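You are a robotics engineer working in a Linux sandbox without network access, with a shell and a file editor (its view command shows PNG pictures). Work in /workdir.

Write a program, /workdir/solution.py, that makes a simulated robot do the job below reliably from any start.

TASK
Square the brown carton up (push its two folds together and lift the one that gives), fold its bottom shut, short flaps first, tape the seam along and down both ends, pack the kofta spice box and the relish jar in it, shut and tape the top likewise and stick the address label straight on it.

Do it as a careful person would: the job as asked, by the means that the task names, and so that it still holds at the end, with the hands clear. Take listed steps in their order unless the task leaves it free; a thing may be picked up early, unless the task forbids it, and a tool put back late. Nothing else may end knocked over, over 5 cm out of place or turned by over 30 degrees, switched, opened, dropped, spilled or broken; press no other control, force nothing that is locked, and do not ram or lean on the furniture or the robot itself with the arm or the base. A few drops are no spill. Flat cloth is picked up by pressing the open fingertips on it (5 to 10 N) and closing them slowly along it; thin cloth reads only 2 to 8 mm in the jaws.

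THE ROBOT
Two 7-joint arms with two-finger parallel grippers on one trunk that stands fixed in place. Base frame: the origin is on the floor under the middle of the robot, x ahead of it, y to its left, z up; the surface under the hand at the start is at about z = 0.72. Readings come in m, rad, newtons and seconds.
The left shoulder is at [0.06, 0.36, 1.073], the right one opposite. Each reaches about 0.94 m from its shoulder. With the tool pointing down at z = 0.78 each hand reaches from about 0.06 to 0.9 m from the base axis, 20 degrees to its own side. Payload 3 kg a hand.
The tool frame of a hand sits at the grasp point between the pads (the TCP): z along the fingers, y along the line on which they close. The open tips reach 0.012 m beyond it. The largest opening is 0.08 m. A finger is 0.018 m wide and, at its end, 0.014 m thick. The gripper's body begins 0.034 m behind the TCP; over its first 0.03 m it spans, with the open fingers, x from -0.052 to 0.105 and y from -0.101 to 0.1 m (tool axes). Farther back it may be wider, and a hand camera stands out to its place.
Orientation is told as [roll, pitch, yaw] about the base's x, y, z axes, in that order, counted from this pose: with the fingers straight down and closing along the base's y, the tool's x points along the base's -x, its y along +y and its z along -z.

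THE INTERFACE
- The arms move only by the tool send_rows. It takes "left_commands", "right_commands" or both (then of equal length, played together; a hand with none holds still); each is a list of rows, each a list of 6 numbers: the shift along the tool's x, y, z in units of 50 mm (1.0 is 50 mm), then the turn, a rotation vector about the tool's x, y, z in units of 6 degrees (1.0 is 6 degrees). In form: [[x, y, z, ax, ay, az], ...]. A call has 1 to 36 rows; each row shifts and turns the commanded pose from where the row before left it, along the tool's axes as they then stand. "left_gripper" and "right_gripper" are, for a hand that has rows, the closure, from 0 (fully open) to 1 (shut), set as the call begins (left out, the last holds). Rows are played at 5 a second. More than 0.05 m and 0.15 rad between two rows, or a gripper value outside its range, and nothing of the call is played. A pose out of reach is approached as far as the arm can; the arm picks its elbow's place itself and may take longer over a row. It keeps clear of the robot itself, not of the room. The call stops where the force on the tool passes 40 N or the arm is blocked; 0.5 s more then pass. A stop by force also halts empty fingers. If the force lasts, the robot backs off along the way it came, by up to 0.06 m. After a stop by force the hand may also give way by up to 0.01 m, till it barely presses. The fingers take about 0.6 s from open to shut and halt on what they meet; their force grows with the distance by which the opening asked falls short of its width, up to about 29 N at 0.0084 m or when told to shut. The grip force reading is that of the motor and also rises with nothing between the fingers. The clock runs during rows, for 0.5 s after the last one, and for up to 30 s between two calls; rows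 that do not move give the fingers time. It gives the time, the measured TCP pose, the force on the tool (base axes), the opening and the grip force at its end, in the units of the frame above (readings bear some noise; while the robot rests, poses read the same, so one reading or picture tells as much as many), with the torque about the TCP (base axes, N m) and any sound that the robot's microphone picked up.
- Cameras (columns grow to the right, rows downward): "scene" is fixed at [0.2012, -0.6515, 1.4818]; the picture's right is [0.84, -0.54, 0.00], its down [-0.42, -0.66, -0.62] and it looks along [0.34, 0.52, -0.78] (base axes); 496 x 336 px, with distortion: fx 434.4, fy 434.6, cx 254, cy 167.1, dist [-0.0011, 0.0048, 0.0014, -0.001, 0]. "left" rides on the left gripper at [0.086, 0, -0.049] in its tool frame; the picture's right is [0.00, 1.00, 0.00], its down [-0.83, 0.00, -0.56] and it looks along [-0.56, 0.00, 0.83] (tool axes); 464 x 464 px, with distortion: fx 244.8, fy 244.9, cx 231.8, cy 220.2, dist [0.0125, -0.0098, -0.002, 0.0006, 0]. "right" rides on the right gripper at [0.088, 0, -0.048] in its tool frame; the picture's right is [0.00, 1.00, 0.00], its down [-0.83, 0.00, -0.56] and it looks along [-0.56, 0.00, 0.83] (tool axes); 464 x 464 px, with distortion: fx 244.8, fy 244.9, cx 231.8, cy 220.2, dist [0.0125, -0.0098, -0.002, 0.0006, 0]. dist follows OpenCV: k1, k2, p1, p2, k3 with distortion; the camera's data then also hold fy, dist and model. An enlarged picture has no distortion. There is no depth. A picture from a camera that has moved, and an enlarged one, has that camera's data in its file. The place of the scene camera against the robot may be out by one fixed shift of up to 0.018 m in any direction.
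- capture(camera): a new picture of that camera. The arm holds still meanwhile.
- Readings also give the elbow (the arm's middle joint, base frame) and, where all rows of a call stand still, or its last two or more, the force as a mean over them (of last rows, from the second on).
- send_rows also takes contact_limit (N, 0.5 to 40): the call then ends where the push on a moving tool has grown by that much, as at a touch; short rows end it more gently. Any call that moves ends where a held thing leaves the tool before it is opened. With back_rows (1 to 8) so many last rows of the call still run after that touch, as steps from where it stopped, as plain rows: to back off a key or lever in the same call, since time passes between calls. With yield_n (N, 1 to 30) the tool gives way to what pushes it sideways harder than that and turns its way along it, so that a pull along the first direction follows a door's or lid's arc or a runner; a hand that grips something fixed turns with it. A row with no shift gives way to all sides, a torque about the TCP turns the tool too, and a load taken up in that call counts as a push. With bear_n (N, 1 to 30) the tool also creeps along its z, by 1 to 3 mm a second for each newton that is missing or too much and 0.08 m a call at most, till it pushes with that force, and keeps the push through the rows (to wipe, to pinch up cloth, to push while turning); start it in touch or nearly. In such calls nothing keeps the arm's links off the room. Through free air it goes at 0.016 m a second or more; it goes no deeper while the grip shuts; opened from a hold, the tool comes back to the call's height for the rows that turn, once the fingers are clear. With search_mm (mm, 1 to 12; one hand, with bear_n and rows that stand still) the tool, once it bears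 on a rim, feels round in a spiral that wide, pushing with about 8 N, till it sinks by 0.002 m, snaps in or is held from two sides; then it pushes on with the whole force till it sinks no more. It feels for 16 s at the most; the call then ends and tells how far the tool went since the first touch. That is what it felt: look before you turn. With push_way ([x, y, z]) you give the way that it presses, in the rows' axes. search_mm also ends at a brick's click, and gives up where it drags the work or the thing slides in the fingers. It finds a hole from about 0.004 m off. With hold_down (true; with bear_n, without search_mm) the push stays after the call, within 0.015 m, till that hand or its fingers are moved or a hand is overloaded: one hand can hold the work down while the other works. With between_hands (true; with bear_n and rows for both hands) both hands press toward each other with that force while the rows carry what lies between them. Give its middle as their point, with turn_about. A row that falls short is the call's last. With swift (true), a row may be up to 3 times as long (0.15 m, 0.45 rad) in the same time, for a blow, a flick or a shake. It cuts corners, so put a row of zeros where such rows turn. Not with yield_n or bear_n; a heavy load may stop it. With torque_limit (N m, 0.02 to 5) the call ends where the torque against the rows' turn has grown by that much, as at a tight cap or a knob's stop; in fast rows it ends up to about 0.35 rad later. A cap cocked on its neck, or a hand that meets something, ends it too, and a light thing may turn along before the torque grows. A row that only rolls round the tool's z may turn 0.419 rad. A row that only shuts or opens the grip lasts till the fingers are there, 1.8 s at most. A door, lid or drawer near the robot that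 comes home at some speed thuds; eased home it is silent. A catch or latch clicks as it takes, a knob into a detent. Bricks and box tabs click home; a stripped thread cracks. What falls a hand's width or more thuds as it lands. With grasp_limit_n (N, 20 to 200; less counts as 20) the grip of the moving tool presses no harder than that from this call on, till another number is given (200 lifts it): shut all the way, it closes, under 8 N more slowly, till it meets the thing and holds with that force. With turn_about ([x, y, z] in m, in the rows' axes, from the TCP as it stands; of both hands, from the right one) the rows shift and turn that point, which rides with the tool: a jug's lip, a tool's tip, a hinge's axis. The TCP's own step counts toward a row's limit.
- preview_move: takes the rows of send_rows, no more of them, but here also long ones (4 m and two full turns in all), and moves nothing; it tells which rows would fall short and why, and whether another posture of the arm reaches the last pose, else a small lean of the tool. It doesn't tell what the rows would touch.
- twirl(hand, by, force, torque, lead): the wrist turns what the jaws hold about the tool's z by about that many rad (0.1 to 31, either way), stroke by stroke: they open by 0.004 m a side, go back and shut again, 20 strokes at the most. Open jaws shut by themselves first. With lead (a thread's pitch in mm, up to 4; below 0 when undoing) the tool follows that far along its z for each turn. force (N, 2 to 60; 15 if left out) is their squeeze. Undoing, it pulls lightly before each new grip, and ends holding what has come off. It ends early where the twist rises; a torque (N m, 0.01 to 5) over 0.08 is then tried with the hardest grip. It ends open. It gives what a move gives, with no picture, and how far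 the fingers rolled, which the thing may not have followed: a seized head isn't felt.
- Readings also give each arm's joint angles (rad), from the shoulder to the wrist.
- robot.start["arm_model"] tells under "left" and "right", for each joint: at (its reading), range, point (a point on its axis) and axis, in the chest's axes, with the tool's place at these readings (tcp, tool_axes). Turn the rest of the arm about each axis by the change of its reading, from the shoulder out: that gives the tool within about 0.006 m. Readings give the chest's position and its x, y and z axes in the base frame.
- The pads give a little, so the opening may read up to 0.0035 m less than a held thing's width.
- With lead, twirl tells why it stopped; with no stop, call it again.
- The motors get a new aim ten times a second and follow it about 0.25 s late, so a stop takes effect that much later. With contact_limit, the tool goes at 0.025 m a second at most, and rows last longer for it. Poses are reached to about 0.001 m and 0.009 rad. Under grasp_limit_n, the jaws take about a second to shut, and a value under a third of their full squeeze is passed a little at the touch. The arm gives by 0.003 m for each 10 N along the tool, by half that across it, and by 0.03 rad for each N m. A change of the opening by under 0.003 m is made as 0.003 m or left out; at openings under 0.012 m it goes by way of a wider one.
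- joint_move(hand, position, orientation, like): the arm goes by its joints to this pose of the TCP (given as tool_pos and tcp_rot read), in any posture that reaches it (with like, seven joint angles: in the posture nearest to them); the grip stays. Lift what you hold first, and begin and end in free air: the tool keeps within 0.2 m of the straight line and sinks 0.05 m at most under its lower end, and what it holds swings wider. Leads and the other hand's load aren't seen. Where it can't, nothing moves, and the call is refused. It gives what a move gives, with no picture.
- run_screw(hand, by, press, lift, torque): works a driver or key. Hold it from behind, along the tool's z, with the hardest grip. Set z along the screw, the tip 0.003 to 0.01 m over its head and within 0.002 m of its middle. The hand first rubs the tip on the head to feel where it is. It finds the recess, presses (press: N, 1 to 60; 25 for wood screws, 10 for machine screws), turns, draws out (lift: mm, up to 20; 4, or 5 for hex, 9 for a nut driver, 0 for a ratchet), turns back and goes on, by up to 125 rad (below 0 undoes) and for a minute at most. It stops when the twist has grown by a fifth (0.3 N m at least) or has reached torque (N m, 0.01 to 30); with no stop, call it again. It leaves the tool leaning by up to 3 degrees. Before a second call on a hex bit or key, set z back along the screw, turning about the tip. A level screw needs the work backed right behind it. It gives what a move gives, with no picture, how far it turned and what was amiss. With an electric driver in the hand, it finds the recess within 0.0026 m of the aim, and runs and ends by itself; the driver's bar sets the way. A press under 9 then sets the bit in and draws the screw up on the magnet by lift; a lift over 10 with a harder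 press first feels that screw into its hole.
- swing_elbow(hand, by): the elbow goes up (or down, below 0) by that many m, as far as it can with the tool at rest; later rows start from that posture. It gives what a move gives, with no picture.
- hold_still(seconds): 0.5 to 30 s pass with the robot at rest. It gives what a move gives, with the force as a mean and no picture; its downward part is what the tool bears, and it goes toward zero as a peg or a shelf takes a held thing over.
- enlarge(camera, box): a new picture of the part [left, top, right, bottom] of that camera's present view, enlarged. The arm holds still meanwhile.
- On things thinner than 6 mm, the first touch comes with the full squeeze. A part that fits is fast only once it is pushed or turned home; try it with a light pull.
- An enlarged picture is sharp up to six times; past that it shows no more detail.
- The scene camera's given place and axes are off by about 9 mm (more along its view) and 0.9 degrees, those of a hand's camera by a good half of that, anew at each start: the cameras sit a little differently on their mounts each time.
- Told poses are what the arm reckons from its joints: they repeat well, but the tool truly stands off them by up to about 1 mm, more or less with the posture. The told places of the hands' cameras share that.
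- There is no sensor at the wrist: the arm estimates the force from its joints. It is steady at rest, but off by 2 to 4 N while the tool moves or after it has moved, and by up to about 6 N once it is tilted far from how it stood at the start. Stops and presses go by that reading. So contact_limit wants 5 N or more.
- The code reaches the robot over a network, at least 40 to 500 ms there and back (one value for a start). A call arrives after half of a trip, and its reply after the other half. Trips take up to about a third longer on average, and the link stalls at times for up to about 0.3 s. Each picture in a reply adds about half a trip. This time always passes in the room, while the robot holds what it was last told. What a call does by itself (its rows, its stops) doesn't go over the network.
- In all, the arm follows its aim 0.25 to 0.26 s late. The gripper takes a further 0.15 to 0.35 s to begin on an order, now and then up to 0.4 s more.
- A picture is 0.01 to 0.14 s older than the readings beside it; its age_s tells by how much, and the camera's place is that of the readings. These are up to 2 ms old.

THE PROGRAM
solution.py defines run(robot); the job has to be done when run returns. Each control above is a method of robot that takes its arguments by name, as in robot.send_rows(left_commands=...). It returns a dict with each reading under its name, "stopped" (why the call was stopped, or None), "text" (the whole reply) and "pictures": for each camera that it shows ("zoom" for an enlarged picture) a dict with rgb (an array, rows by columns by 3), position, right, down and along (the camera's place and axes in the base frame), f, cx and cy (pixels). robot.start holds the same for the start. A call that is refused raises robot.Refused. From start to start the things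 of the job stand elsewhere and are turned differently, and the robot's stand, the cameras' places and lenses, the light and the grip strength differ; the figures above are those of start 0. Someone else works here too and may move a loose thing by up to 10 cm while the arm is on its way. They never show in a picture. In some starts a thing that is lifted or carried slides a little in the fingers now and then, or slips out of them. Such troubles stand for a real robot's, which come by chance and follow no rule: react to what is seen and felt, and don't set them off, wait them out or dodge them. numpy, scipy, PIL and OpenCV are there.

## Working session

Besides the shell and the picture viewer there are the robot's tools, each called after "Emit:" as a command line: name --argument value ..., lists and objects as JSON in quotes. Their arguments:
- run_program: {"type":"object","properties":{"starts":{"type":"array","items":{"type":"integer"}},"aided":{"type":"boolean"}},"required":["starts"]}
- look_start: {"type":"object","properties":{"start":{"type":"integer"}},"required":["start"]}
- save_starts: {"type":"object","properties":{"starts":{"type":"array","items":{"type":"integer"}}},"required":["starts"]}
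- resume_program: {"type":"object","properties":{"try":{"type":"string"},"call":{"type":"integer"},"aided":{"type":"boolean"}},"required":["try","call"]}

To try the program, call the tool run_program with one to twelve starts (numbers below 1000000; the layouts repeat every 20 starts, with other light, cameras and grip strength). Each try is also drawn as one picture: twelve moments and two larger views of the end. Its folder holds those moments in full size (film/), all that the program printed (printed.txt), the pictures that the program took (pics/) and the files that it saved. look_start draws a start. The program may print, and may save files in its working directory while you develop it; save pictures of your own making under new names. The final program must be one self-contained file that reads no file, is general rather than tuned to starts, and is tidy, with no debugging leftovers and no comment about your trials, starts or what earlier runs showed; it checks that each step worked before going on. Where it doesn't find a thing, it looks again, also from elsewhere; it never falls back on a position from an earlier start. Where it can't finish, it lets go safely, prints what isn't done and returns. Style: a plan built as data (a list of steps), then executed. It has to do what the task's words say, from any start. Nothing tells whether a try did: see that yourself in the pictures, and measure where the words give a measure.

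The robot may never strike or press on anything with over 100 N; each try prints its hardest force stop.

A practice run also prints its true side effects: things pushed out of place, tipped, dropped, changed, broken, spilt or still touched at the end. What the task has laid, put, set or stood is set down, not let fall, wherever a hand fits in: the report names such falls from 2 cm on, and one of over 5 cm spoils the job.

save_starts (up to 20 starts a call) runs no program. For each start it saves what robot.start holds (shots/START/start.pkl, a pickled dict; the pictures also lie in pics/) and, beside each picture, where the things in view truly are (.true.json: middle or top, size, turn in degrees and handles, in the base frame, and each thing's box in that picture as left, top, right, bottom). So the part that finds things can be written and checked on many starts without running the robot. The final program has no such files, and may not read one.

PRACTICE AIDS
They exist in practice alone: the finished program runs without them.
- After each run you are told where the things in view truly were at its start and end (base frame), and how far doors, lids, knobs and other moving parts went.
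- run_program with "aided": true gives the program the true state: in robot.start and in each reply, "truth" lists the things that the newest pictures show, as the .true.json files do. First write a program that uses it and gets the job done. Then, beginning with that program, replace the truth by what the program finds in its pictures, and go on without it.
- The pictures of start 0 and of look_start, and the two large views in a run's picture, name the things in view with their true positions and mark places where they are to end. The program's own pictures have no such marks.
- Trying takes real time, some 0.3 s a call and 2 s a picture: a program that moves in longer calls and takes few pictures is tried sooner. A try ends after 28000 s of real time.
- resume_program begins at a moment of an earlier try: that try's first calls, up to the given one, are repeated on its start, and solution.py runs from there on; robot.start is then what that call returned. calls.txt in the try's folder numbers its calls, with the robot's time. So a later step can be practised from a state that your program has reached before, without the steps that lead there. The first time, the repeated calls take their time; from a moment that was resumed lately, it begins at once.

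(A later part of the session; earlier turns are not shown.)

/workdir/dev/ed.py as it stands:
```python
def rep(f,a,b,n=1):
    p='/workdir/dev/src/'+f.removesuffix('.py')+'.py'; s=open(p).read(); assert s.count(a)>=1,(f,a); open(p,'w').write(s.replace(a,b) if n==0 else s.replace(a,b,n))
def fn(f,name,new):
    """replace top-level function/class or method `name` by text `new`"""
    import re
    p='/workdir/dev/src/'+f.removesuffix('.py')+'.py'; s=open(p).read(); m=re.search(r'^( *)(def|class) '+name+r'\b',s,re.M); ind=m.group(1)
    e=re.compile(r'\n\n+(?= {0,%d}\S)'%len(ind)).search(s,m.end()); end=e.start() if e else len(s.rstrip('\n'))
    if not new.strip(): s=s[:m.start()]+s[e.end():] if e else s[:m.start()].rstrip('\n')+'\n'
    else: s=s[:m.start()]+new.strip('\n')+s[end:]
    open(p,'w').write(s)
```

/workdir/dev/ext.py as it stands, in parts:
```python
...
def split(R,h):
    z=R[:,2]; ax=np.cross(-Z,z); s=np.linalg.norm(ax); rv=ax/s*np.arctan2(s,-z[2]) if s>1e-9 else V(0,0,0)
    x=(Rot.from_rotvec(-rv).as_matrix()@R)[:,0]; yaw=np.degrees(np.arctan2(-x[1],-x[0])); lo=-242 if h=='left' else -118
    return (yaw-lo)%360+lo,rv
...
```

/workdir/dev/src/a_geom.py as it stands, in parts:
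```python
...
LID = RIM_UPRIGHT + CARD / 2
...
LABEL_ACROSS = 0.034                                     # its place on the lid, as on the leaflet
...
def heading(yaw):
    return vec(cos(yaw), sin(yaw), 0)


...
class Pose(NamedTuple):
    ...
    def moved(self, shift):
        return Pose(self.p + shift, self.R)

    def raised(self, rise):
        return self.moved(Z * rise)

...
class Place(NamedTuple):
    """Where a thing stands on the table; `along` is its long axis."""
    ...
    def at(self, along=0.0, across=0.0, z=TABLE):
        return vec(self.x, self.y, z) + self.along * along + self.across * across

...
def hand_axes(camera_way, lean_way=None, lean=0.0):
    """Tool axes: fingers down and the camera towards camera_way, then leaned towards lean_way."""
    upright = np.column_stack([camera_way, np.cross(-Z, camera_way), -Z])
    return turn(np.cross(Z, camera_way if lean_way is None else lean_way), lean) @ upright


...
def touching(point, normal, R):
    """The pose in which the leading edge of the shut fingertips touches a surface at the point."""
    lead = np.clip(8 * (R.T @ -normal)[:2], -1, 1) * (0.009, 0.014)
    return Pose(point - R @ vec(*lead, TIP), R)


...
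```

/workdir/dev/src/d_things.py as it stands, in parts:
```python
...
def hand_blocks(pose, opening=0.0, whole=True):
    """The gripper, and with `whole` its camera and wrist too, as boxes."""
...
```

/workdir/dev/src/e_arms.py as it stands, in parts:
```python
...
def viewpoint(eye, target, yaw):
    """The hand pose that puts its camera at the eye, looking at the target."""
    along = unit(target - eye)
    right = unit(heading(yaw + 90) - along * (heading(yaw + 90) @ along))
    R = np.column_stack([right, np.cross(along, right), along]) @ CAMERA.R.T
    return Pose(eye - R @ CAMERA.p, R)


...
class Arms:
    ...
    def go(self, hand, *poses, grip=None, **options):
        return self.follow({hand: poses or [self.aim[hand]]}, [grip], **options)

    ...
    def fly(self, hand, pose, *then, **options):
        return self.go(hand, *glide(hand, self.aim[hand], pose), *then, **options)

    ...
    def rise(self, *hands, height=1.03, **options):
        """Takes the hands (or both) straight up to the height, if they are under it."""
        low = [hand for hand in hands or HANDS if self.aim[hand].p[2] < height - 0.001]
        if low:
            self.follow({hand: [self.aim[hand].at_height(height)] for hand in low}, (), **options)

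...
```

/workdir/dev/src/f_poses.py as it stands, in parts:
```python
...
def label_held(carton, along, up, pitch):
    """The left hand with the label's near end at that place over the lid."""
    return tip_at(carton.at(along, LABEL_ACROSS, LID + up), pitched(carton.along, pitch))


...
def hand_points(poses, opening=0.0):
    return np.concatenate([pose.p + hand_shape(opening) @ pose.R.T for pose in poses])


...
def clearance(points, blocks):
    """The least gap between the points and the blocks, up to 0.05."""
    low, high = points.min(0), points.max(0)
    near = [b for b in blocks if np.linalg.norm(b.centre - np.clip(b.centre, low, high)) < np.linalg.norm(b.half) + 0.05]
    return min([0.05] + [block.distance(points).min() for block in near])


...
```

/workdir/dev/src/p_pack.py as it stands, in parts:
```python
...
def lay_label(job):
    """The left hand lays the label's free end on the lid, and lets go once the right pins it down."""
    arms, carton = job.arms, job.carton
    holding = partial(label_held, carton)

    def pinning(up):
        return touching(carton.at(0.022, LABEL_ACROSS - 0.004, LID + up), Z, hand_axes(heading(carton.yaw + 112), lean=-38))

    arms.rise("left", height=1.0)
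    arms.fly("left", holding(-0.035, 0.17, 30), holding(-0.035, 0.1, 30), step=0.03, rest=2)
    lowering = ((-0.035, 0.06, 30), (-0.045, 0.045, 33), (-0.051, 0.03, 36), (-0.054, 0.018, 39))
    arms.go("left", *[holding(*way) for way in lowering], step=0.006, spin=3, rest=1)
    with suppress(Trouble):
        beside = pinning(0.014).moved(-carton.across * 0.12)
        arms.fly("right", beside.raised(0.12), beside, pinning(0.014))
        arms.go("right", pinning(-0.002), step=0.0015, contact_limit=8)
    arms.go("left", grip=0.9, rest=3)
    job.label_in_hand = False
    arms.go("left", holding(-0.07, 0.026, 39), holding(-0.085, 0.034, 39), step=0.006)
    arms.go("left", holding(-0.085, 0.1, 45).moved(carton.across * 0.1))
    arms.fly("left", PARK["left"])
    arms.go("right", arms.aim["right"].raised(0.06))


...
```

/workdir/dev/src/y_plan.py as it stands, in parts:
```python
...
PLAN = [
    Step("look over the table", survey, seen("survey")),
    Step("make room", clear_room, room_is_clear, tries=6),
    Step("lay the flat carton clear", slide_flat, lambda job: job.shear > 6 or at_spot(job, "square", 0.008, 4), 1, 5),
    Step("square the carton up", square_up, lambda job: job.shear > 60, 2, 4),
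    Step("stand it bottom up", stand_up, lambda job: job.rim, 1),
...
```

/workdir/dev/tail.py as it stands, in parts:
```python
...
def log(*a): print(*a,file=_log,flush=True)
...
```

```bash
cd /workdir/runs; python - <<'E'
import glob,re
for d in sorted(glob.glob('*_start*')):
    try: t=open(d+'/log.txt').read()
    except: continue
    if int(d[:3])<90: continue
    m=re.search(r'== \d+ lay the label.*?(?=\n== |\Z)',t,re.S)
    if not m: continue
    rows=[l for l in m.group(0).split('\n') if 'lay_label' in l and '*label' in l]
    print(d,' | '.join(re.search(r'\*label \d+ -?\d+ (\d+ y-?\d+ t\d+)',l).group(1) for l in rows))
E
ls 105_start211 105_start211/pics | head -40; sed -n 370,386p 105_start211/calls.txt
```

```text
091_start44 951 y-65 t55 | 890 y-67 t44 | 836 y-67 t0 | 825 y-67 t0
091_start46 958 y-90 t50 | 892 y-72 t43 | 837 y-72 t0 | 825 y-72 t0
091_start49 955 y-79 t50 | 891 y-77 t43 | 837 y-77 t0 | 825 y-77 t0
091_start52 956 y-68 t50 | 891 y-77 t43 | 836 y-77 t0 | 825 y-77 t0
091_start53 892 y-64 t43 | 836 y-64 t0 | 825 y-64 t0
091_start58 895 y-70 t43 | 838 y-70 t5 | 825 y-70 t0
096_start52 958 y-68 t50 | 893 y-77 t43 | 837 y-76 t1 | 825 y-77 t0
098_start60 894 y-71 t43 | 838 y-71 t3 | 825 y-71 t0
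098_start61 893 y-69 t43 | 837 y-69 t1 | 825 y-69 t0
098_start62 896 y-64 t43 | 838 y-64 t2 | 825 y-63 t0
098_start63 896 y-70 t43 | 838 y-69 t4 | 825 y-69 t0
098_start65 896 y-60 t43 | 838 y-60 t2 | 825 y-60 t0
098_start68 957 y-83 t50 | 892 y-59 t43 | 837 y-59 t1 | 825 y-59 t0
098_start71 957 y-95 t50 | 892 y-60 t43 | 837 y-59 t0 | 825 y-59 t0
098_start74 894 y-70 t43 | 837 y-70 t1 | 826 y-70 t1
098_start76 957 y-84 t50 | 895 y-76 t44 | 838 y-75 t1 | 826 y-75 t2
099_start82 894 y-62 t43 | 837 y-62 t2 | 825 y-62 t0
099_start84 957 y-64 t50 | 894 y-69 t44 | 838 y-68 t0 | 825 y-68 t0
099_start86 895 y-72 t43 | 838 y-71 t3 | 825 y-70 t0
099_start88 957 y-83 t53 | 895 y-61 t43 | 838 y-61 t0 | 825 y-60 t0
099_start89 959 y-79 t50 | 895 y-74 t43 | 838 y-75 t3 | 826 y-75 t0
099_start91 892 y-61 t43 | 837 y-61 t0 | 825 y-61 t0
099_start92 958 y-67 t50 | 894 y-76 t43 | 838 y-76 t1 | 825 y-76 t0
099_start93 956 y-69 t54 | 891 y-66 t43 | 837 y-66 t2 | 825 y-66 t0
101_start107 955 y-91 t51 | 892 y-62 t43 | 837 y-62 t0 | 825 y-62 t0
101_start110 957 y-90 t50 | 892 y-71 t43 | 837 y-71 t2 | 825 y-71 t0
101_start85 894 y-62 t43 | 837 y-61 t1 | 825 y-61 t0
101_start87 960 y-91 t49 | 895 y-62 t43 | 838 y-62 t0 | 825 y-62 t0
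101_start94 957 y-109 t50 | 893 y-71 t43 | 837 y-71 t2 | 825 y-71 t0
101_start95 896 y-76 t43 | 838 y-75 t1 | 825 y-75 t0
101_start96 894 y-70 t43 | 837 y-70 t2 | 825 y-70 t0
101_start97 895 y-62 t43 | 838 y-62 t1 | 825 y-61 t0
101_start98 957 y-70 t50 | 892 y-70 t43 | 837 y-70 t1 | 825 y-70 t0
101_start99 958 y-83 t50 | 894 y-72 t43 | 837 y-71 t0 | 825 y-71 t0
105_start207 960 y-91 t49 | 895 y-61 t43 | 838 y-61 t0 | 825 y-62 t0
105_start208 892 y-61 t43 | 837 y-61 t0 | 825 y-61 t0
105_start211 957 y-96 t50 | 891 y-68 t43 | 847 y-68 t37 | 859 y-67 t75 | 857 y-67 t69 | 854 y-47 t13 | 843 y-42 t18 | 885 y-42 t50 | 1028 y-28 t71 | 1025 y-22 t89
105_start217 894 y-62 t43 | 837 y-61 t1 | 825 y-62 t0
105_start31 959 y-96 t50 | 894 y-65 t43 | 837 y-65 t1 | 840 y-60 t17 | 825 y-60 t0
105_start211:
calls.txt
film
film.png
log.txt
pics
printed.txt
solution.py
state0.pkl
state1.pkl
state10.pkl
state11.pkl
state12.pkl
state13.pkl
state14.pkl
state15.pkl
state16.pkl
state17.pkl
state18.pkl
state19.pkl
state2.pkl
state20.pkl
state21.pkl
state22.pkl
state22_441.pkl
state3.pkl
state3_75.pkl
state4.pkl
state5.pkl
state6.pkl
state7.pkl
state8.pkl
state9.pkl
truth0.pkl
truth1.pkl
truth10.pkl
truth11.pkl
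truth12.pkl
truth13.pkl
truth14.pkl
370 820.0 s send_rows
371 824.4 s send_rows
372 824.4 s capture
373 824.5 s capture
374 825.5 s send_rows
375 830.3 s send_rows
376 834.1 s send_rows
377 839.0 s send_rows
378 841.9 s send_rows
379 844.0 s send_rows
380 845.8 s send_rows
381 846.9 s send_rows
382 849.1 s send_rows
383 850.1 s send_rows
384 850.1 s capture
385 854.5 s send_rows
386 855.3 s send_rows
```

```bash
cd /workdir/dev; cat build.py; sed -n 90,160p tail.py; cat src/e_arms.py
```

```text
"""build.py final | build.py [upto] [try step]"""
import sys,glob,pickle,base64,numpy as np
src=''.join(open(f).read().rstrip('\n')+'\n\n' for f in sorted(glob.glob('/workdir/dev/src/[a-y]_*.py'))).rstrip('\n')+'\n'
a=sys.argv[1:]
if a[:1]!=['final']:
    upto=int(a[0]) if a else 99; first=0; state=''; call=0
    if len(a)>1:
        first=int(a[-1]); call,st=pickle.load(open(f'/workdir/runs/{a[1]}/state{a[2]}.pkl','rb')); state=base64.b64encode(pickle.dumps(st)).decode()
        print('resume',a[1],'call',call)
    m=pickle.load(open('/workdir/shots/1/start.pkl','rb'))['arm_model']
    jr={h:np.array(m[h]['range']).T.tolist() for h in ('left','right')}
    src+=f"\nUPTO={upto}; FIRST={first}; CALL0={call}; STATE={state!r}; SAVE_VIEWS=True; AIDED_LOOK=True; JOINT_RANGES={jr}\n"+open('/workdir/dev/tail.py').read()
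    import os
    if os.path.exists('/workdir/dev/extra.py'): src+=open('/workdir/dev/extra.py').read()
compile(src,'solution.py','exec'); open('/workdir/solution.py','w').write(src); print(len(src.split('\n')),'lines')
        return p.shifted(0.075*cos(w),s*(0.0018+0.075*sin(w)))
    return p.shifted(-0.0965) if name=='leaflet' else p
def errs(job):
    s=''
    for name,p in job.places.items():
        t=true_place(name)
        if t is None: s+=f' {name}=({p.x:.3f},{p.y:.3f},{p.yaw:.0f})'; continue
        d=p.axes.T@(p.at()-t.at())*1000; s+=f' {name}=({p.x:.3f},{p.y:.3f},{p.yaw:.0f})[{d[0]:.0f},{d[1]:.0f}'+('' if name=='jar' else f',{wrap(p.yaw-t.yaw,180):.0f}')+']'
    return s
_perform0=perform
def _perform(job,step):
    k=FULL.index(step)
    _st['job']=job; t0=time.process_time(); log(f"== {k} {step.name} (call {_st['calls']})")
    pickle.dump((_st['calls'],_plain(dict({a:b for a,b in job.__dict__.items() if a!='arms'},aim=job.arms.aim))),open(f'state{k}.pkl' if not os.path.exists(f'state{k}.pkl') else f'state{k}_{_st["calls"]}.pkl','wb'))
    if k>=UPTO: raise Trouble('end of the practice')
    def action(job):
        try: return step.action(job)
        except Exception as e:
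            log('!! TROUBLE',repr(e)[:200],traceback.extract_tb(e.__traceback__)[-1].lineno)
            if not isinstance(e,Trouble): log(traceback.format_exc())
            raise
    try: _perform0(job,step._replace(action=action))
    finally:
        if AIDED_LOOK and TRUTH: job.arms.robot.capture(camera='scene')
        log(f'   cpu {time.process_time()-t0:.0f}s',errs(job),f'sh {job.shear:.0f} fl',_r(job.flaps),'|',tcarton(True)); pickle.dump(TRUTH,open(f'truth{k}.pkl','wb'))
perform=_perform; FULL=list(PLAN)
if STATE:
    _init0=Job.__init__
    def _init(job,robot):
        _init0(job,robot); st=_rich(pickle.loads(base64.b64decode(STATE))); job.arms.aim=st.pop('aim'); job.__dict__.update(st)
    Job.__init__=_init
    PLAN=[s_._replace(done=lambda job,d=s_.done: _st['job'] is None or d(job)) if k_<FIRST else s_ for k_,s_ in enumerate(PLAN)]; FULL=PLAN
_run0=run; _print=print
def run(robot):
    globals()['print']=lambda *a,**k: _print(*a,**k) if k else _print(' '.join(map(str,a))[:110])
    try: _run0(Proxy(robot))
    except Exception as e: _print('CRASH',repr(e)[:150]); log(traceback.format_exc())
_grip0=handle_in
def handle_in(view):
    job=_st['job']
    if TRUTH: job.arms.robot.capture(camera='scene')
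    g=TRUTH.get('red tape gun'); P=job.arms.pose('right'); r=_grip0(view)
    log('   handle',_r(r),'grip',job.arms.reply['right_finger_force'],*(('gun in hand',_r(P.R.T@(vec(*g['centre'])-P.p),1000,'.1f'),'tilt',g.get('tilt')) if g else ()))
    return r
_share0=View.share
def _share(*a):
    r=_share0(*a); log(f'   share {r:.2f}'); return r
View.share=_share
_tape0=tape_shows
def tape_shows(*a):
    r=_tape0(*a); log('   tape_shows',r); return r
_area0=changed_area
def changed_area(*a):
    r=_area0(*a); log(f'   changed area {r*1e4:.1f} cm2'); return r

# ---------------------------------------------------------------- the arms

CAMERA = Pose(vec(0.087, 0, -0.0485), turn(Y, -34.26) @ turn(Z, 90))      # in tool axes


def viewpoint(eye, target, yaw):
    """The hand pose that puts its camera at the eye, looking at the target."""
    along = unit(target - eye)
    right = unit(heading(yaw + 90) - along * (heading(yaw + 90) @ along))
    R = np.column_stack([right, np.cross(along, right), along]) @ CAMERA.R.T
    return Pose(eye - R @ CAMERA.p, R)


def twist_and_lean(hand, pose):
    """A pose's yaw, counted within the wrist's range, and the lean that comes on top of it."""
    axis = np.cross(-Z, pose.R[:, 2])
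    lean = axis * np.arctan2(np.linalg.norm(axis), -pose.R[2, 2]) / max(np.linalg.norm(axis), 1e-9)
    middle = yaw_of(pose.p - SHOULDER[hand]) + (45 if hand == "right" else -45)
    yaw = middle + wrap(yaw_of(-Rotation.from_rotvec(-lean).apply(pose.R[:, 0])) - middle)
    return yaw, turn(Z, -yaw) @ lean


def within_reach(hand, pose):
    arm = pose.wrist - SHOULDER[hand]
    return pose.moved(-unit(arm) * max(0, np.linalg.norm(arm) - 0.775))


def glide(hand, start, end, count=8):
    """Poses from start to end that turn the wrist the way round that it can go."""
    (yaw0, lean0), (yaw1, lean1) = twist_and_lean(hand, start), twist_and_lean(hand, end)
    poses = [Pose(start.p + (end.p - start.p) * t, turn(Z, yaw0 + (yaw1 - yaw0) * t)
                  @ Rotation.from_rotvec(lean0 + (lean1 - lean0) * t).as_matrix() @ FINGERS_DOWN)
             for t in np.arange(1, count) / count]
    return [within_reach(hand, pose) for pose in poses] + [end]


class Arms:
    """Sends the hands along poses and keeps their latest readings."""

    def __init__(self, robot):
        self.robot, self.reply, self.heard = robot, robot.start, ""
        self.aim = {hand: self.pose(hand) for hand in HANDS}

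    def pose(self, hand):
        R = Rotation.from_euler("xyz", self.reply[hand + "_tcp_rot"]).as_matrix() @ FINGERS_DOWN
        return Pose(vec(*self.reply[hand + "_tool_pos"]), R)

    def width(self, hand):
        return self.reply[hand + "_width"]

    def order(self, control, **arguments):
        try:
            self.reply = getattr(self.robot, control)(**arguments)
        except self.robot.Refused as refusal:
            self.aim = {hand: self.pose(hand) for hand in HANDS}
            raise Trouble(str(refusal)) from None

    def rows_for(self, paths, step, spin):
        rows = {hand: [] for hand in paths}
        for ends in zip(*paths.values()):
            legs = [(end.p - self.aim[hand].p, Rotation.from_matrix(self.aim[hand].R.T @ end.R).as_rotvec(degrees=True))
                    for hand, end in zip(paths, ends)]
            count = int(max(max(np.linalg.norm(shift) / step, np.linalg.norm(twist) / spin) for shift, twist in legs)) + 1
            for hand, end, (shift, twist) in zip(paths, ends, legs):
                for k in range(count):
                    R = self.aim[hand].R @ Rotation.from_rotvec(twist * k / count, degrees=True).as_matrix()
                    rows[hand].append(np.concatenate([R.T @ shift / 0.05, twist / 6]) / count)
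                self.aim[hand] = end
        return rows

    def follow(self, paths, grips, step=0.048, spin=8.4, rest=0, **options):
        """Plays the hands' paths together. True if a touch that was asked for ended them."""
        rows = {hand: np.array(own + [np.zeros(6)] * rest) for hand, own in self.rows_for(paths, step, spin).items()}
        options.update({hand + "_gripper": grip for hand, grip in zip(paths, grips) if grip is not None})
        for first in range(0, max(map(len, rows.values())), 36):
            commands = {hand + "_commands": own[first:first + 36].tolist() for hand, own in rows.items()}
            self.order("send_rows", **commands, **options)
            lines = self.reply["text"].splitlines()
            self.heard += " ".join(line for line in lines if line.startswith("heard"))
            fault = self.reply["stopped"] or next((line for line in lines if "out of reach" in line), None)
            if fault:
                self.aim.update({hand: self.pose(hand) for hand in paths})
                if "as much as was asked" in fault:
                    return True
                raise Trouble(fault)
        return False

    def go(self, hand, *poses, grip=None, **options):
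        return self.follow({hand: poses or [self.aim[hand]]}, [grip], **options)

    def go_both(self, *pairs, grips=(None, None), **options):
        """Each pair is a pose for the left hand and one for the right; None keeps a hand where it is."""
        paths = {hand: [self.aim[hand]] for hand in HANDS}
        for pair in pairs:
            for hand, pose in zip(HANDS, pair):
                paths[hand].append(paths[hand][-1] if pose is None else pose)
        return self.follow({hand: path[1:] for hand, path in paths.items()}, grips, **options)

    def fly(self, hand, pose, *then, **options):
        return self.go(hand, *glide(hand, self.aim[hand], pose), *then, **options)

    def fly_both(self, pair, *then, **options):
        glides = [glide(hand, self.aim[hand], pose) for hand, pose in zip(HANDS, pair)]
        return self.go_both(*zip(*glides), *then, **options)

    def rise(self, *hands, height=1.03, **options):
        """Takes the hands (or both) straight up to the height, if they are under it."""
        low = [hand for hand in hands or HANDS if self.aim[hand].p[2] < height - 0.001]
        if low:
            self.follow({hand: [self.aim[hand].at_height(height)] for hand in low}, (), **options)

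    def settle(self, hand):
        """Rows are steps from the robot's own aim; with the hand at rest in free air, this one is brought in line with it."""
        if np.linalg.norm(self.pose(hand).p - self.aim[hand].p) > 0.0018:
            self.aim[hand] = Pose(self.pose(hand).p, self.aim[hand].R)

    def twist(self, hand):
        """How far the upper arm is twisted, which happens bit by bit as the hand travels."""
        return abs(np.degrees(self.reply[hand + "_joint angles"][2]))

    def lift_elbow(self, hand, height):
        with suppress(Trouble):
            self.order("swing_elbow", hand=hand, by=height)

    def take_posture(self, hand, pose, joints):
        angles = Rotation.from_matrix(pose.R @ FINGERS_DOWN).as_euler("xyz")
        self.order("joint_move", hand=hand, position=pose.p.tolist(), orientation=angles.tolist(), like=joints)
        self.aim[hand] = self.pose(hand)

    def picture(self, hand):
        return self.robot.capture(camera=hand)["pictures"][hand]
```

```bash
cd /workdir/dev; cat > extra.py <<'E'

_lay0=lay_label
def _lay(job):
    arms, carton = job.arms, job.carton
    holding = partial(label_held, carton)
    eye=viewpoint(carton.at(0,-0.2,LID+0.06),carton.at(0,0.03,LID+0.02),carton.yaw+90)
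    arms.rise("left", height=1.0)
    arms.fly("left", holding(-0.035, 0.17, 30), holding(-0.035, 0.1, 30), step=0.03, rest=2)
    arms.fly('right',eye.raised(.15),eye,rest=1)
    ims=[]
    def snap():
        o=arms.robot.capture(camera='right')['pictures']['right']['rgb']; ims.append(o[::-1,::-1][130:330,90:400])
    snap()
    for way in ((-0.035, 0.06, 30), (-0.04,0.052,31.5),(-0.045, 0.045, 33), (-0.051, 0.03, 36), (-0.054, 0.018, 39)):
        arms.go("left", holding(*way), step=0.006, spin=3, rest=1); snap()
    cv2.imwrite('side.png',cv2.resize(np.vstack([np.hstack(ims[:3]),np.hstack(ims[3:])]),None,fx=1.5,fy=1.5)[...,::-1])
    raise SystemExit
FULL[21]=PLAN[21]=PLAN[21]._replace(action=_lay)
E
python build.py 22 105_start211 21
```

```text
resume 105_start211 call 373
2172 lines
```

Emit:
resume_program --try "105_start211" --call 373 --aided true

```text
start 211: the program ran to its end; ended at 843 s after 15 calls; force stops 0; side effects: kit label is still touched; picture: runs/106_start211/film.png
truly, at the start (base frame, m): brown carton middle [0.405, -0.066, 0.722], turned -103.0 degrees; kofta spice box middle [0.323, 0.306, 0.74], turned 113.0 degrees; brown carton inside top [0.361, -0.056, 0.798], turned -103.0 degrees; relish jar middle [0.445, 0.141, 0.752], turned 89.0 degrees; address label middle [0.568, 0.108, 0.795], turned -96.0 degrees; leaflet middle [0.761, -0.238, 0.853], turned -94.0 degrees; label feeder middle [0.594, 0.106, 0.757], turned -96.0 degrees; brown carton back top flap middle [0.456, -0.233, 0.731], turned to 0.0 degrees (shut 90.0, open 0.0); brown carton front top flap middle [0.491, -0.087, 0.722], turned to 0.0 degrees (shut 90.0, open 0.0); brown carton left top flap middle [0.495, -0.052, 0.728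], turned to 0.0 degrees (shut 90.0, open 0.0); brown carton back wall middle [0.37, -0.212, 0.731], turned to 178.0 degrees (shut 90.0, open 0.0); brown carton left wall middle [0.413, -0.032, 0.728], turned to 2.0 degrees (shut 90.0, open 0.0)
truly, at the end (base frame, m): brown carton middle [0.477, -0.092, 0.772], turned 22.0 degrees; relish jar middle [0.522, -0.207, 0.755], turned 82.0 degrees; address label middle [0.49, -0.133, 0.837], turned -68.0 degrees; brown carton front top flap middle [0.492, -0.128, 0.823], turned to 90.3 degrees (shut 90.0, open 0.0); brown carton left wall middle [0.405, -0.205, 0.772], turned to 88.1 degrees (shut 90.0, open 0.0); brown carton back top flap middle [0.526, -0.197, 0.823], turned to 90.2 degrees (shut 90.0, open 0.0); brown carton back wall middle [0.54, -0.232, 0.772], turned to 91.9 degrees (shut 90.0, open 0.0); brown carton right top flap middle [0.577, -0.135, 0.819], turned to 90.0 degrees (shut 90.0, open 0.0); brown carton back bottom flap middle [0.526, -0.197, 0.722], turned to 90.0 degrees (shut 90.0, open 0.0); brown carton right wall middle [0.612, -0.12, 0.772], turned to 88.1 degrees (shut 90.0, open 0.0); leaflet middle [0.761, -0.238, 0.853], turned -94.0 degrees; red tape gun middle [0.453, -0.476, 0.749], turned 33.0 degrees; label feeder middle [0.594, 0.106, 0.757], turned -96.0 degrees
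truly, parts that move: brown carton back top flap turns from 90 (shut) to 0 (open) degrees: 0 at the start, -99 to 90.5 on the way, 90.2 at the end; brown carton front top flap turns from 90 (shut) to 0 (open) degrees: 0 at the start, -98.6 to 90.3 on the way, 90.3 at the end; brown carton left top flap turns from 90 (shut) to 0 (open) degrees: 0 at the start, 0 to 118.5 on the way, 90 at the end; brown carton back wall turns from 90 (shut) to 0 (open) degrees: 178 at the start, 45 to 178 on the way, 91.9 at the end; brown carton left wall turns from 90 (shut) to 0 (open) degrees: 2 at the start, 2 to 135 on the way, 88.1 at the end; brown carton left bottom flap turns from 90 (shut) to 0 (open) degrees: 0 at the start, 0 to 112.6 on the way, 89.7 at the end; brown carton back bottom flap turns from 90 (shut) to 0 (open) degrees: 0 at the start, -18.2 to 90.5 on the way, 90 at the end; brown carton front bottom flap turns from 90 (shut) to 0 (open) degrees: 0 at the start, -2.4 to 90.3 on the way, 90 at the end
```

View /workdir/runs/106_start211/side.png

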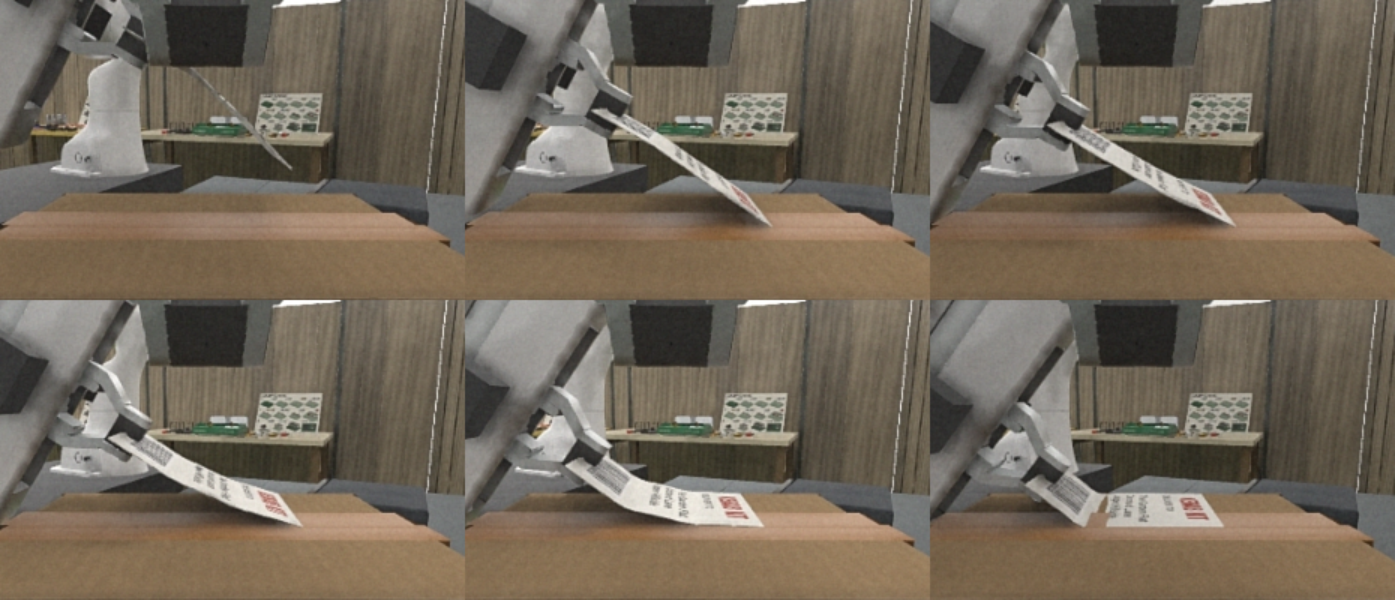

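```bash
cd /workdir/dev; cat ../runs/106_start211/log.txt | cut -c1-200
```

```text
== 21 lay the label on the lid (call 373)
374 826s rise:809<_lay:2160 |L 468 114 1000 F -3 2 -1 w0.3 e2 | c 480 -91 772 y22 t90 w88 b ? ? ? ? t 90 90 90 90 
375 830s _lay:2161<action:2116 |L 456 -149 928 F -2 2 0 w0.3 e8 | =  *label 497 -131 891 y-68 t43
376 835s _lay:2162<action:2116 |R 549 -261 910 F 1 1 1 w0.0 e-11 | = 
378 837s _lay:2168<action:2116 |L 456 -149 887 F -2 3 1 w0.3 e9 | =  *label 502 -129 856 y-68 t35
380 839s _lay:2168<action:2116 |L 452 -150 880 F -1 2 1 w0.3 e9 | c 480 -91 772 y22 t90 w88 b ? ? ? 90 t 90 90 90 90  *label 499 -129 852 y-68 t30
382 840s _lay:2168<action:2116 |L 447 -152 874 F 1 2 1 w0.3 e10 | =  *label 496 -131 849 y-68 t26
384 841s _lay:2168<action:2116 |L 442 -154 859 F 0 2 -0 w0.3 e10 | =  *label 492 -132 842 y-68 t14
386 843s _lay:2168<action:2116 |L 440 -155 849 F -1 4 4 w0.3 e11 | c 477 -92 772 y22 t90 w88 b ? ? ? 90 t 90 90 90 90  *label 490 -133 837 y-68 t0
   cpu 0s  carton=(0.510,-0.162,22)[2,-0,0] label=(0.566,0.107,-6)[51,247,-28] gun=(0.448,-0.475,32)[-4,3,-1] leaflet=(0.666,-0.230,-4)[1,1,0] jar=(0.459,0.178,0)[-63,385] box=(0.338,0.298,44) sh 92 f
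```

```bash
cd /workdir/dev; cat > extra.py <<'E'

def _lay(job):
    arms, carton = job.arms, job.carton
    holding = partial(label_held, carton)
    eye=viewpoint(carton.at(0,-0.2,LID+0.06),carton.at(0,0.03,LID+0.02),carton.yaw+90)
    arms.rise("left", height=1.0)
    arms.fly("left", holding(-0.035, 0.17, 30), holding(-0.035, 0.1, 30), step=0.03, rest=2)
    ims=[]
    def snap():
        o=arms.robot.capture(camera='right')['pictures']['right']['rgb']; ims.append(o[::-1,::-1][130:330,90:400])
    lowering = ((-0.035, 0.06, 30), (-0.045, 0.045, 33), (-0.051, 0.03, 36), (-0.054, 0.018, 39))
    arms.go("left", *[holding(*way) for way in lowering], step=0.006, spin=3, rest=1)
    arms.fly('right',eye.raised(.15),eye,rest=1)
    snap()
    for way in (-0.057,-0.06,-0.063,-0.067,-0.072):
        arms.go("left", holding(way,0.018,39), step=0.006, spin=3, rest=1); snap()
    cv2.imwrite('side.png',cv2.resize(np.vstack([np.hstack(ims[:3]),np.hstack(ims[3:])]),None,fx=1.5,fy=1.5)[...,::-1])
    raise SystemExit
FULL[21]=PLAN[21]=PLAN[21]._replace(action=_lay)
E
python build.py 22 105_start211 21
```

```text
resume 105_start211 call 373
2173 lines
```

Emit:
resume_program --try "105_start211" --call 373 --aided true

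```text
start 211: the program ran to its end; ended at 845 s after 16 calls; force stops 0; side effects: kit label is still touched; picture: runs/107_start211/film.png
truly, at the start (base frame, m): brown carton middle [0.405, -0.066, 0.722], turned -103.0 degrees; kofta spice box middle [0.323, 0.306, 0.74], turned 113.0 degrees; brown carton inside top [0.361, -0.056, 0.798], turned -103.0 degrees; relish jar middle [0.445, 0.141, 0.752], turned 89.0 degrees; address label middle [0.568, 0.108, 0.795], turned -96.0 degrees; leaflet middle [0.761, -0.238, 0.853], turned -94.0 degrees; label feeder middle [0.594, 0.106, 0.757], turned -96.0 degrees; brown carton back top flap middle [0.456, -0.233, 0.731], turned to 0.0 degrees (shut 90.0, open 0.0); brown carton front top flap middle [0.491, -0.087, 0.722], turned to 0.0 degrees (shut 90.0, open 0.0); brown carton left top flap middle [0.495, -0.052, 0.728], turned to 0.0 degrees (shut 90.0, open 0.0); brown carton back wall middle [0.37, -0.212, 0.731], turned to 178.0 degrees (shut 90.0, open 0.0); brown carton left wall middle [0.413, -0.032, 0.728], turned to 2.0 degrees (shut 90.0, open 0.0)
truly, at the end (base frame, m): brown carton middle [0.463, -0.098, 0.772], turned 22.0 degrees; address label middle [0.474, -0.14, 0.836], turned -68.0 degrees; brown carton front top flap middle [0.477, -0.133, 0.823], turned to 90.2 degrees (shut 90.0, open 0.0); brown carton left wall middle [0.391, -0.211, 0.772], turned to 88.0 degrees (shut 90.0, open 0.0); brown carton back top flap middle [0.511, -0.203, 0.823], turned to 90.2 degrees (shut 90.0, open 0.0); brown carton front bottom flap middle [0.477, -0.133, 0.722], turned to 90.0 degrees (shut 90.0, open 0.0); brown carton back wall middle [0.526, -0.238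, 0.772], turned to 92.0 degrees (shut 90.0, open 0.0); brown carton right top flap middle [0.563, -0.141, 0.819], turned to 89.9 degrees (shut 90.0, open 0.0); brown carton right wall middle [0.598, -0.125, 0.772], turned to 88.0 degrees (shut 90.0, open 0.0); leaflet middle [0.761, -0.238, 0.853], turned -94.0 degrees; red tape gun middle [0.453, -0.476, 0.749], turned 33.0 degrees; label feeder middle [0.594, 0.106, 0.757], turned -96.0 degrees
truly, parts that move: brown carton back top flap turns from 90 (shut) to 0 (open) degrees: 0 at the start, 0 to 90.3 on the way, 90.2 at the end; brown carton front top flap turns from 90 (shut) to 0 (open) degrees: 0 at the start, 0 to 90.3 on the way, 90.2 at the end; brown carton left top flap turns from 90 (shut) to 0 (open) degrees: 0 at the start, 0 to 90 on the way, 89.9 at the end; brown carton back wall turns from 90 (shut) to 0 (open) degrees: 178 at the start, 91.9 to 178 on the way, 92 at the end; brown carton left wall turns from 90 (shut) to 0 (open) degrees: 2 at the start, 2 to 88.1 on the way, 88 at the end; brown carton right top flap turns from 90 (shut) to 0 (open) degrees: 90 at the start, 89.9 to 90 on the way, 89.9 at the end; brown carton right wall turns from 90 (shut) to 0 (open) degrees: 88.1 at the start, 88 to 88.1 on the way, 88 at the end; brown carton front bottom flap turns from 90 (shut) to 0 (open) degrees: 90 at the start, 90 to 90 on the way, 90 at the end
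```

View /workdir/runs/107_start211/side.png

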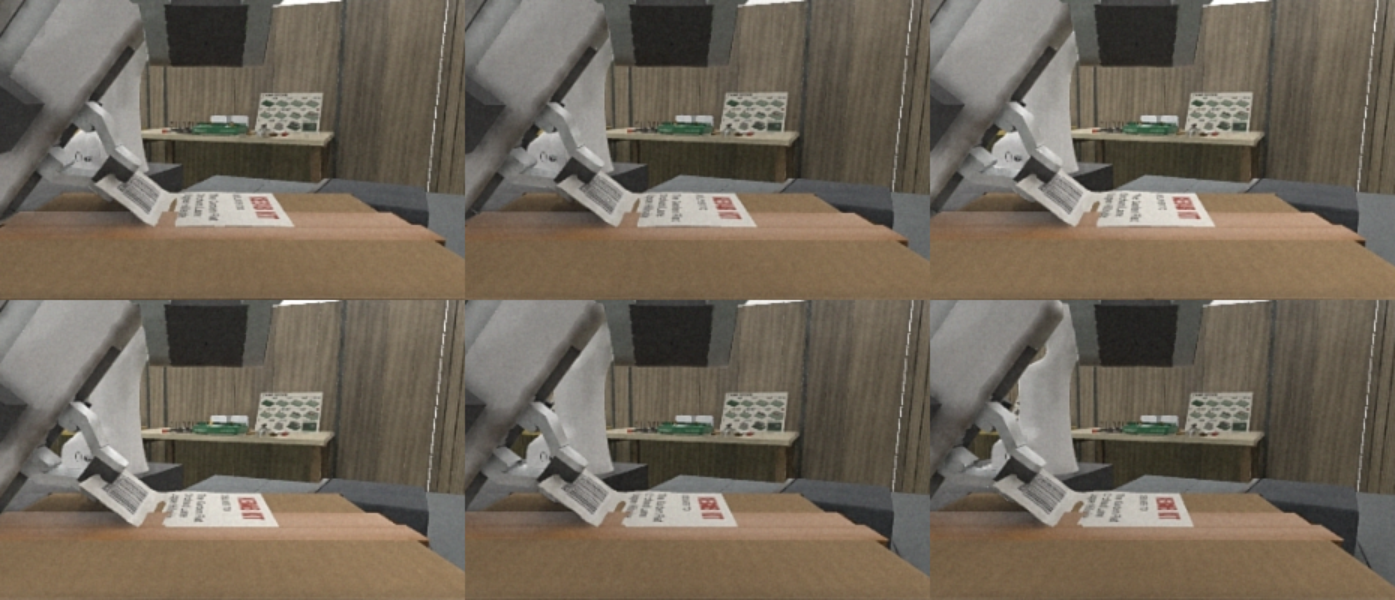

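```bash
cd /workdir/dev; cat ../runs/107_start211/log.txt | cut -c1-200
```

```text
== 21 lay the label on the lid (call 373)
374 826s rise:809<_lay:2159 |L 468 114 1000 F -3 2 -1 w0.3 e2 | c 480 -91 772 y22 t90 w88 b ? ? 90 ? t 90 90 90 90 
375 830s _lay:2160<action:2116 |L 456 -149 928 F -2 2 0 w0.3 e8 | =  *label 497 -131 891 y-68 t43
376 834s _lay:2165<action:2116 |L 440 -154 849 F 0 3 3 w0.3 e11 | c 479 -91 772 y22 t90 w88 b ? ? 90 ? t 90 90 90 90  *label 490 -132 836 y-68 t2
377 839s _lay:2166<action:2116 |R 550 -260 911 F 1 -0 0 w0.0 e-11 | c 478 -91 772 y22 t90 w88 b ? ? 90 ? t 90 90 90 90 
379 840s _lay:2169<action:2116 |L 438 -156 848 F 2 5 6 w0.3 e11 | c 477 -92 772 y22 t90 w88 b ? ? 90 ? t 90 90 90 90 
381 841s _lay:2169<action:2116 |L 435 -157 849 F 3 3 4 w0.3 e11 | c 473 -93 772 y22 t90 w88 b ? ? 90 ? t 90 90 90 90 
383 842s _lay:2169<action:2116 |L 432 -158 848 F 4 4 4 w0.3 e11 | c 470 -95 772 y22 t90 w88 b ? ? 90 ? t 90 90 90 90 
385 843s _lay:2169<action:2116 |L 429 -160 849 F 5 4 3 w0.3 e11 | c 467 -96 772 y22 t90 w88 b ? ? 90 ? t 90 90 90 90 
387 844s _lay:2169<action:2116 |L 424 -162 849 F 4 5 2 w0.3 e12 | c 463 -98 772 y22 t90 w88 b ? ? 90 ? t 90 90 90 90  *label 474 -140 836 y-68 t0
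   cpu 0s  carton=(0.510,-0.162,22)[17,-0,0] label=(0.566,0.107,-6)[66,255,-28] gun=(0.448,-0.475,32)[-4,3,-1] leaflet=(0.666,-0.230,-4)[1,1,0] jar=(0.459,0.178,0) box=(0.338,0.298,44) sh 92 fl 86 90 
```

```bash
cd /workdir/dev; cat > extra.py <<'E'

def _lay(job):
    arms, carton = job.arms, job.carton
    holding = partial(label_held, carton)
    eye=viewpoint(carton.at(0,-0.2,LID+0.06),carton.at(0,0.03,LID+0.02),carton.yaw+90)
    arms.rise("left", height=1.0)
    arms.fly("left", holding(-0.035, 0.17, 30), holding(-0.035, 0.1, 30), step=0.03, rest=2)
    ims=[]
    def snap():
        o=arms.robot.capture(camera='right')['pictures']['right']['rgb']; ims.append(o[::-1,::-1][200:310,120:330])
    lowering = ((-0.035, 0.06, 30), (-0.045, 0.045, 33), (-0.051, 0.03, 36), (-0.052, 0.026, 37))
    arms.go("left", *[holding(*way) for way in lowering], step=0.006, spin=3, rest=1)
    arms.fly('right',eye.raised(.15),eye,rest=1)
    snap()
    for way in ((-.053,.023,38),(-.0535,.02,39),(-.054,.018,39),(-.054,.015,39),(-.054,.012,39)):
        arms.go("left", holding(*way), step=0.006, spin=3, rest=1); snap()
    cv2.imwrite('side.png',cv2.resize(np.vstack([np.hstack(ims[:3]),np.hstack(ims[3:])]),None,fx=2.2,fy=2.2)[...,::-1])
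    raise SystemExit
FULL[21]=PLAN[21]=PLAN[21]._replace(action=_lay)
E
python build.py 22 105_start211 21
```

```text
resume 105_start211 call 373
2173 lines
```

Emit:
resume_program --try "105_start211" --call 373 --aided true

```text
start 211: the program ran to its end; ended at 845 s after 16 calls; force stops 0; side effects: kit label is still touched; picture: runs/108_start211/film.png
truly, at the start (base frame, m): brown carton middle [0.405, -0.066, 0.722], turned -103.0 degrees; kofta spice box middle [0.323, 0.306, 0.74], turned 113.0 degrees; brown carton inside top [0.361, -0.056, 0.798], turned -103.0 degrees; relish jar middle [0.445, 0.141, 0.752], turned 89.0 degrees; address label middle [0.568, 0.108, 0.795], turned -96.0 degrees; leaflet middle [0.761, -0.238, 0.853], turned -94.0 degrees; label feeder middle [0.594, 0.106, 0.757], turned -96.0 degrees; brown carton back top flap middle [0.456, -0.233, 0.731], turned to 0.0 degrees (shut 90.0, open 0.0); brown carton front top flap middle [0.491, -0.087, 0.722], turned to 0.0 degrees (shut 90.0, open 0.0); brown carton left top flap middle [0.495, -0.052, 0.728], turned to 0.0 degrees (shut 90.0, open 0.0); brown carton back wall middle [0.37, -0.212, 0.731], turned to 178.0 degrees (shut 90.0, open 0.0); brown carton left wall middle [0.413, -0.032, 0.728], turned to 2.0 degrees (shut 90.0, open 0.0)
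truly, at the end (base frame, m): brown carton middle [0.478, -0.091, 0.772], turned 23.0 degrees; address label middle [0.489, -0.133, 0.836], turned -67.0 degrees; brown carton front top flap middle [0.493, -0.127, 0.823], turned to 90.2 degrees (shut 90.0, open 0.0); brown carton left wall middle [0.407, -0.204, 0.772], turned to 88.1 degrees (shut 90.0, open 0.0); brown carton back top flap middle [0.527, -0.196, 0.823], turned to 90.2 degrees (shut 90.0, open 0.0); brown carton front bottom flap middle [0.493, -0.127, 0.722], turned to 90.0 degrees (shut 90.0, open 0.0); brown carton back wall middle [0.542, -0.231, 0.772], turned to 92.0 degrees (shut 90.0, open 0.0); brown carton right top flap middle [0.579, -0.134, 0.819], turned to 89.9 degrees (shut 90.0, open 0.0); brown carton back bottom flap middle [0.527, -0.196, 0.722], turned to 90.0 degrees (shut 90.0, open 0.0); brown carton right wall middle [0.613, -0.119, 0.772], turned to 88.1 degrees (shut 90.0, open 0.0); leaflet middle [0.761, -0.238, 0.853], turned -94.0 degrees; red tape gun middle [0.453, -0.476, 0.749], turned 33.0 degrees; label feeder middle [0.594, 0.106, 0.757], turned -96.0 degrees
truly, parts that move: brown carton back top flap turns from 90 (shut) to 0 (open) degrees: 0 at the start, 0 to 90.3 on the way, 90.2 at the end; brown carton front top flap turns from 90 (shut) to 0 (open) degrees: 0 at the start, 0 to 90.3 on the way, 90.2 at the end; brown carton left top flap turns from 90 (shut) to 0 (open) degrees: 0 at the start, 0 to 90 on the way, 89.9 at the end; brown carton back wall turns from 90 (shut) to 0 (open) degrees: 178 at the start, 91.9 to 178 on the way, 92 at the end; brown carton left wall turns from 90 (shut) to 0 (open) degrees: 2 at the start, 2 to 88.1 on the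 way, 88.1 at the end; brown carton right top flap turns from 90 (shut) to 0 (open) degrees: 90 at the start, 89.9 to 90 on the way, 89.9 at the end; brown carton right wall turns from 90 (shut) to 0 (open) degrees: 88.1 at the start, 88.1 to 88.1 on the way, 88.1 at the end; brown carton front bottom flap turns from 90 (shut) to 0 (open) degrees: 90 at the start, 90 to 90 on the way, 90 at the end
```

View /workdir/runs/108_start211/side.png

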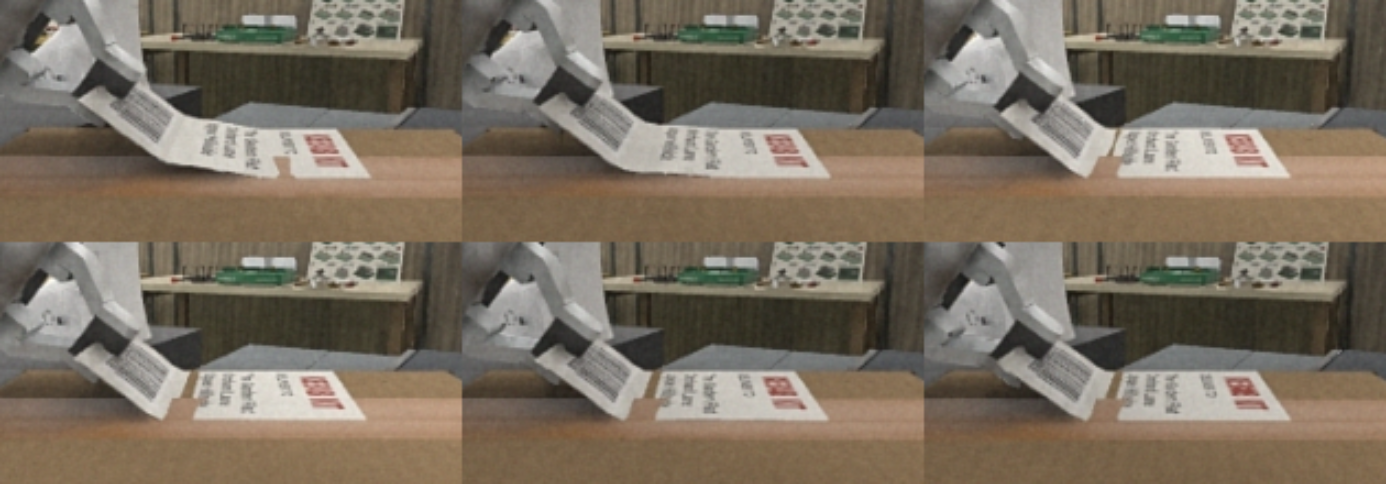

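```bash
cd /workdir/dev; cat ../runs/108_start211/log.txt | cut -c1-200
```

```text
== 21 lay the label on the lid (call 373)
374 826s rise:809<_lay:2159 |L 468 114 1000 F -3 2 -1 w0.3 e2 | c 480 -91 772 y22 t90 w88 b ? ? 90 ? t 90 90 90 90 
375 830s _lay:2160<action:2116 |L 456 -149 928 F -2 2 0 w0.3 e8 | =  *label 497 -131 891 y-68 t43
376 834s _lay:2165<action:2116 |L 442 -154 855 F -2 2 0 w0.3 e11 | =  *label 492 -133 840 y-68 t10
377 839s _lay:2166<action:2116 |R 549 -260 910 F 1 2 1 w0.0 e-11 | = 
379 840s _lay:2169<action:2116 |L 441 -154 852 F 1 3 1 w0.3 e11 | c 480 -91 772 y22 t90 w88 b ? ? 90 90 t 90 90 90 90 
381 841s _lay:2169<action:2116 |L 440 -155 850 F 1 3 1 w0.3 e11 | c 479 -91 772 y22 t90 w88 b ? ? 90 90 t 90 90 90 90 
383 842s _lay:2169<action:2116 |L 440 -155 849 F 1 4 5 w0.3 e11 | = 
385 843s _lay:2169<action:2116 |L 440 -155 848 F -1 6 11 w0.3 e11 | c 478 -91 772 y22 t90 w88 b ? ? 90 90 t 90 90 90 90 
387 844s _lay:2169<action:2116 |L 439 -155 847 F -4 8 15 w0.3 e11 | = 
   cpu 0s  carton=(0.510,-0.162,22)[0,-1,0] label=(0.566,0.107,-6)[52,247,-29] gun=(0.448,-0.475,32)[-4,3,-1] leaflet=(0.666,-0.230,-4)[1,1,0] jar=(0.459,0.178,0) box=(0.338,0.298,44) sh 92 fl 86 90 8
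```

```bash
cd /workdir/dev; rm extra.py; cat > /tmp/e.py <<'E'
from ed import *
rep('p_pack','(-0.051, 0.03, 36), (-0.054, 0.018, 39))','(-0.051, 0.03, 36), (-0.053, 0.0235, 38))')
rep('p_pack','''        beside = pinning(0.014).moved(-carton.across * 0.12)
        arms.fly("right", beside.raised(0.12), beside, pinning(0.014))
''','''        arms.fly("right", *[pinning(up).moved(-carton.across * aside) for up, aside in ((0.13, 0.12), (0.05, 0.045), (0.014, 0))])
''')
rep('p_pack','holding(-0.07, 0.026, 39), holding(-0.085, 0.034, 39), step','holding(-0.07, 0.029, 39), holding(-0.085, 0.034, 39), step')
E
export PYTHONPATH=.:$PYTHONPATH; python /tmp/e.py; python build.py; sed -i 's/c==.hands. and v>.004/c=="hands" and v>.004 and a!=21/' dry.py; python - <<'E'
from lays import *
c=Place(.5,-.16,22)
def pinning(up): return touching(c.at(0.022, LABEL_ACROSS - 0.004, LID + up), Z, hand_axes(heading(c.yaw + 112), lean=-38))
for L,path in ((label_held(c,-.054,.018,39),((.134,.12),(.014,.12),(.014,0),(-.002,0))),(label_held(c,-.053,.0235,38),((.13,.12),(.05,.045),(.014,0),(-.002,0)))):
    out=[]
    for a,b in zip(path,path[1:]):
        for t in np.linspace(0,1,5):
            up,aside=np.add(a,np.subtract(b,a)*t); P=pinning(up).moved(-c.across*aside)
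            out.append(round(min(clearance(hand_points([P],0.0),hand_blocks(L,0.0)),clearance(hand_points([L],0.0),hand_blocks(P,0.0)))*1000))
    print(out)
for w in ((-0.07, 0.029, 39),(-0.085, 0.034, 39)):
    print(clearance(hand_points([pinning(-.002)],0.0),hand_blocks(label_held(c,*w),0.008)))
E
```

```text
2153 lines
[50, 50, 50, 50, 50, 50, 30, 15, 15, 17, 17, 17, 18, 19, 19]
[50, 50, 50, 50, 31, 31, 25, 21, 17, 17, 17, 19, 20, 20, 20]
0.031576535534535786
0.035895754909588184
```

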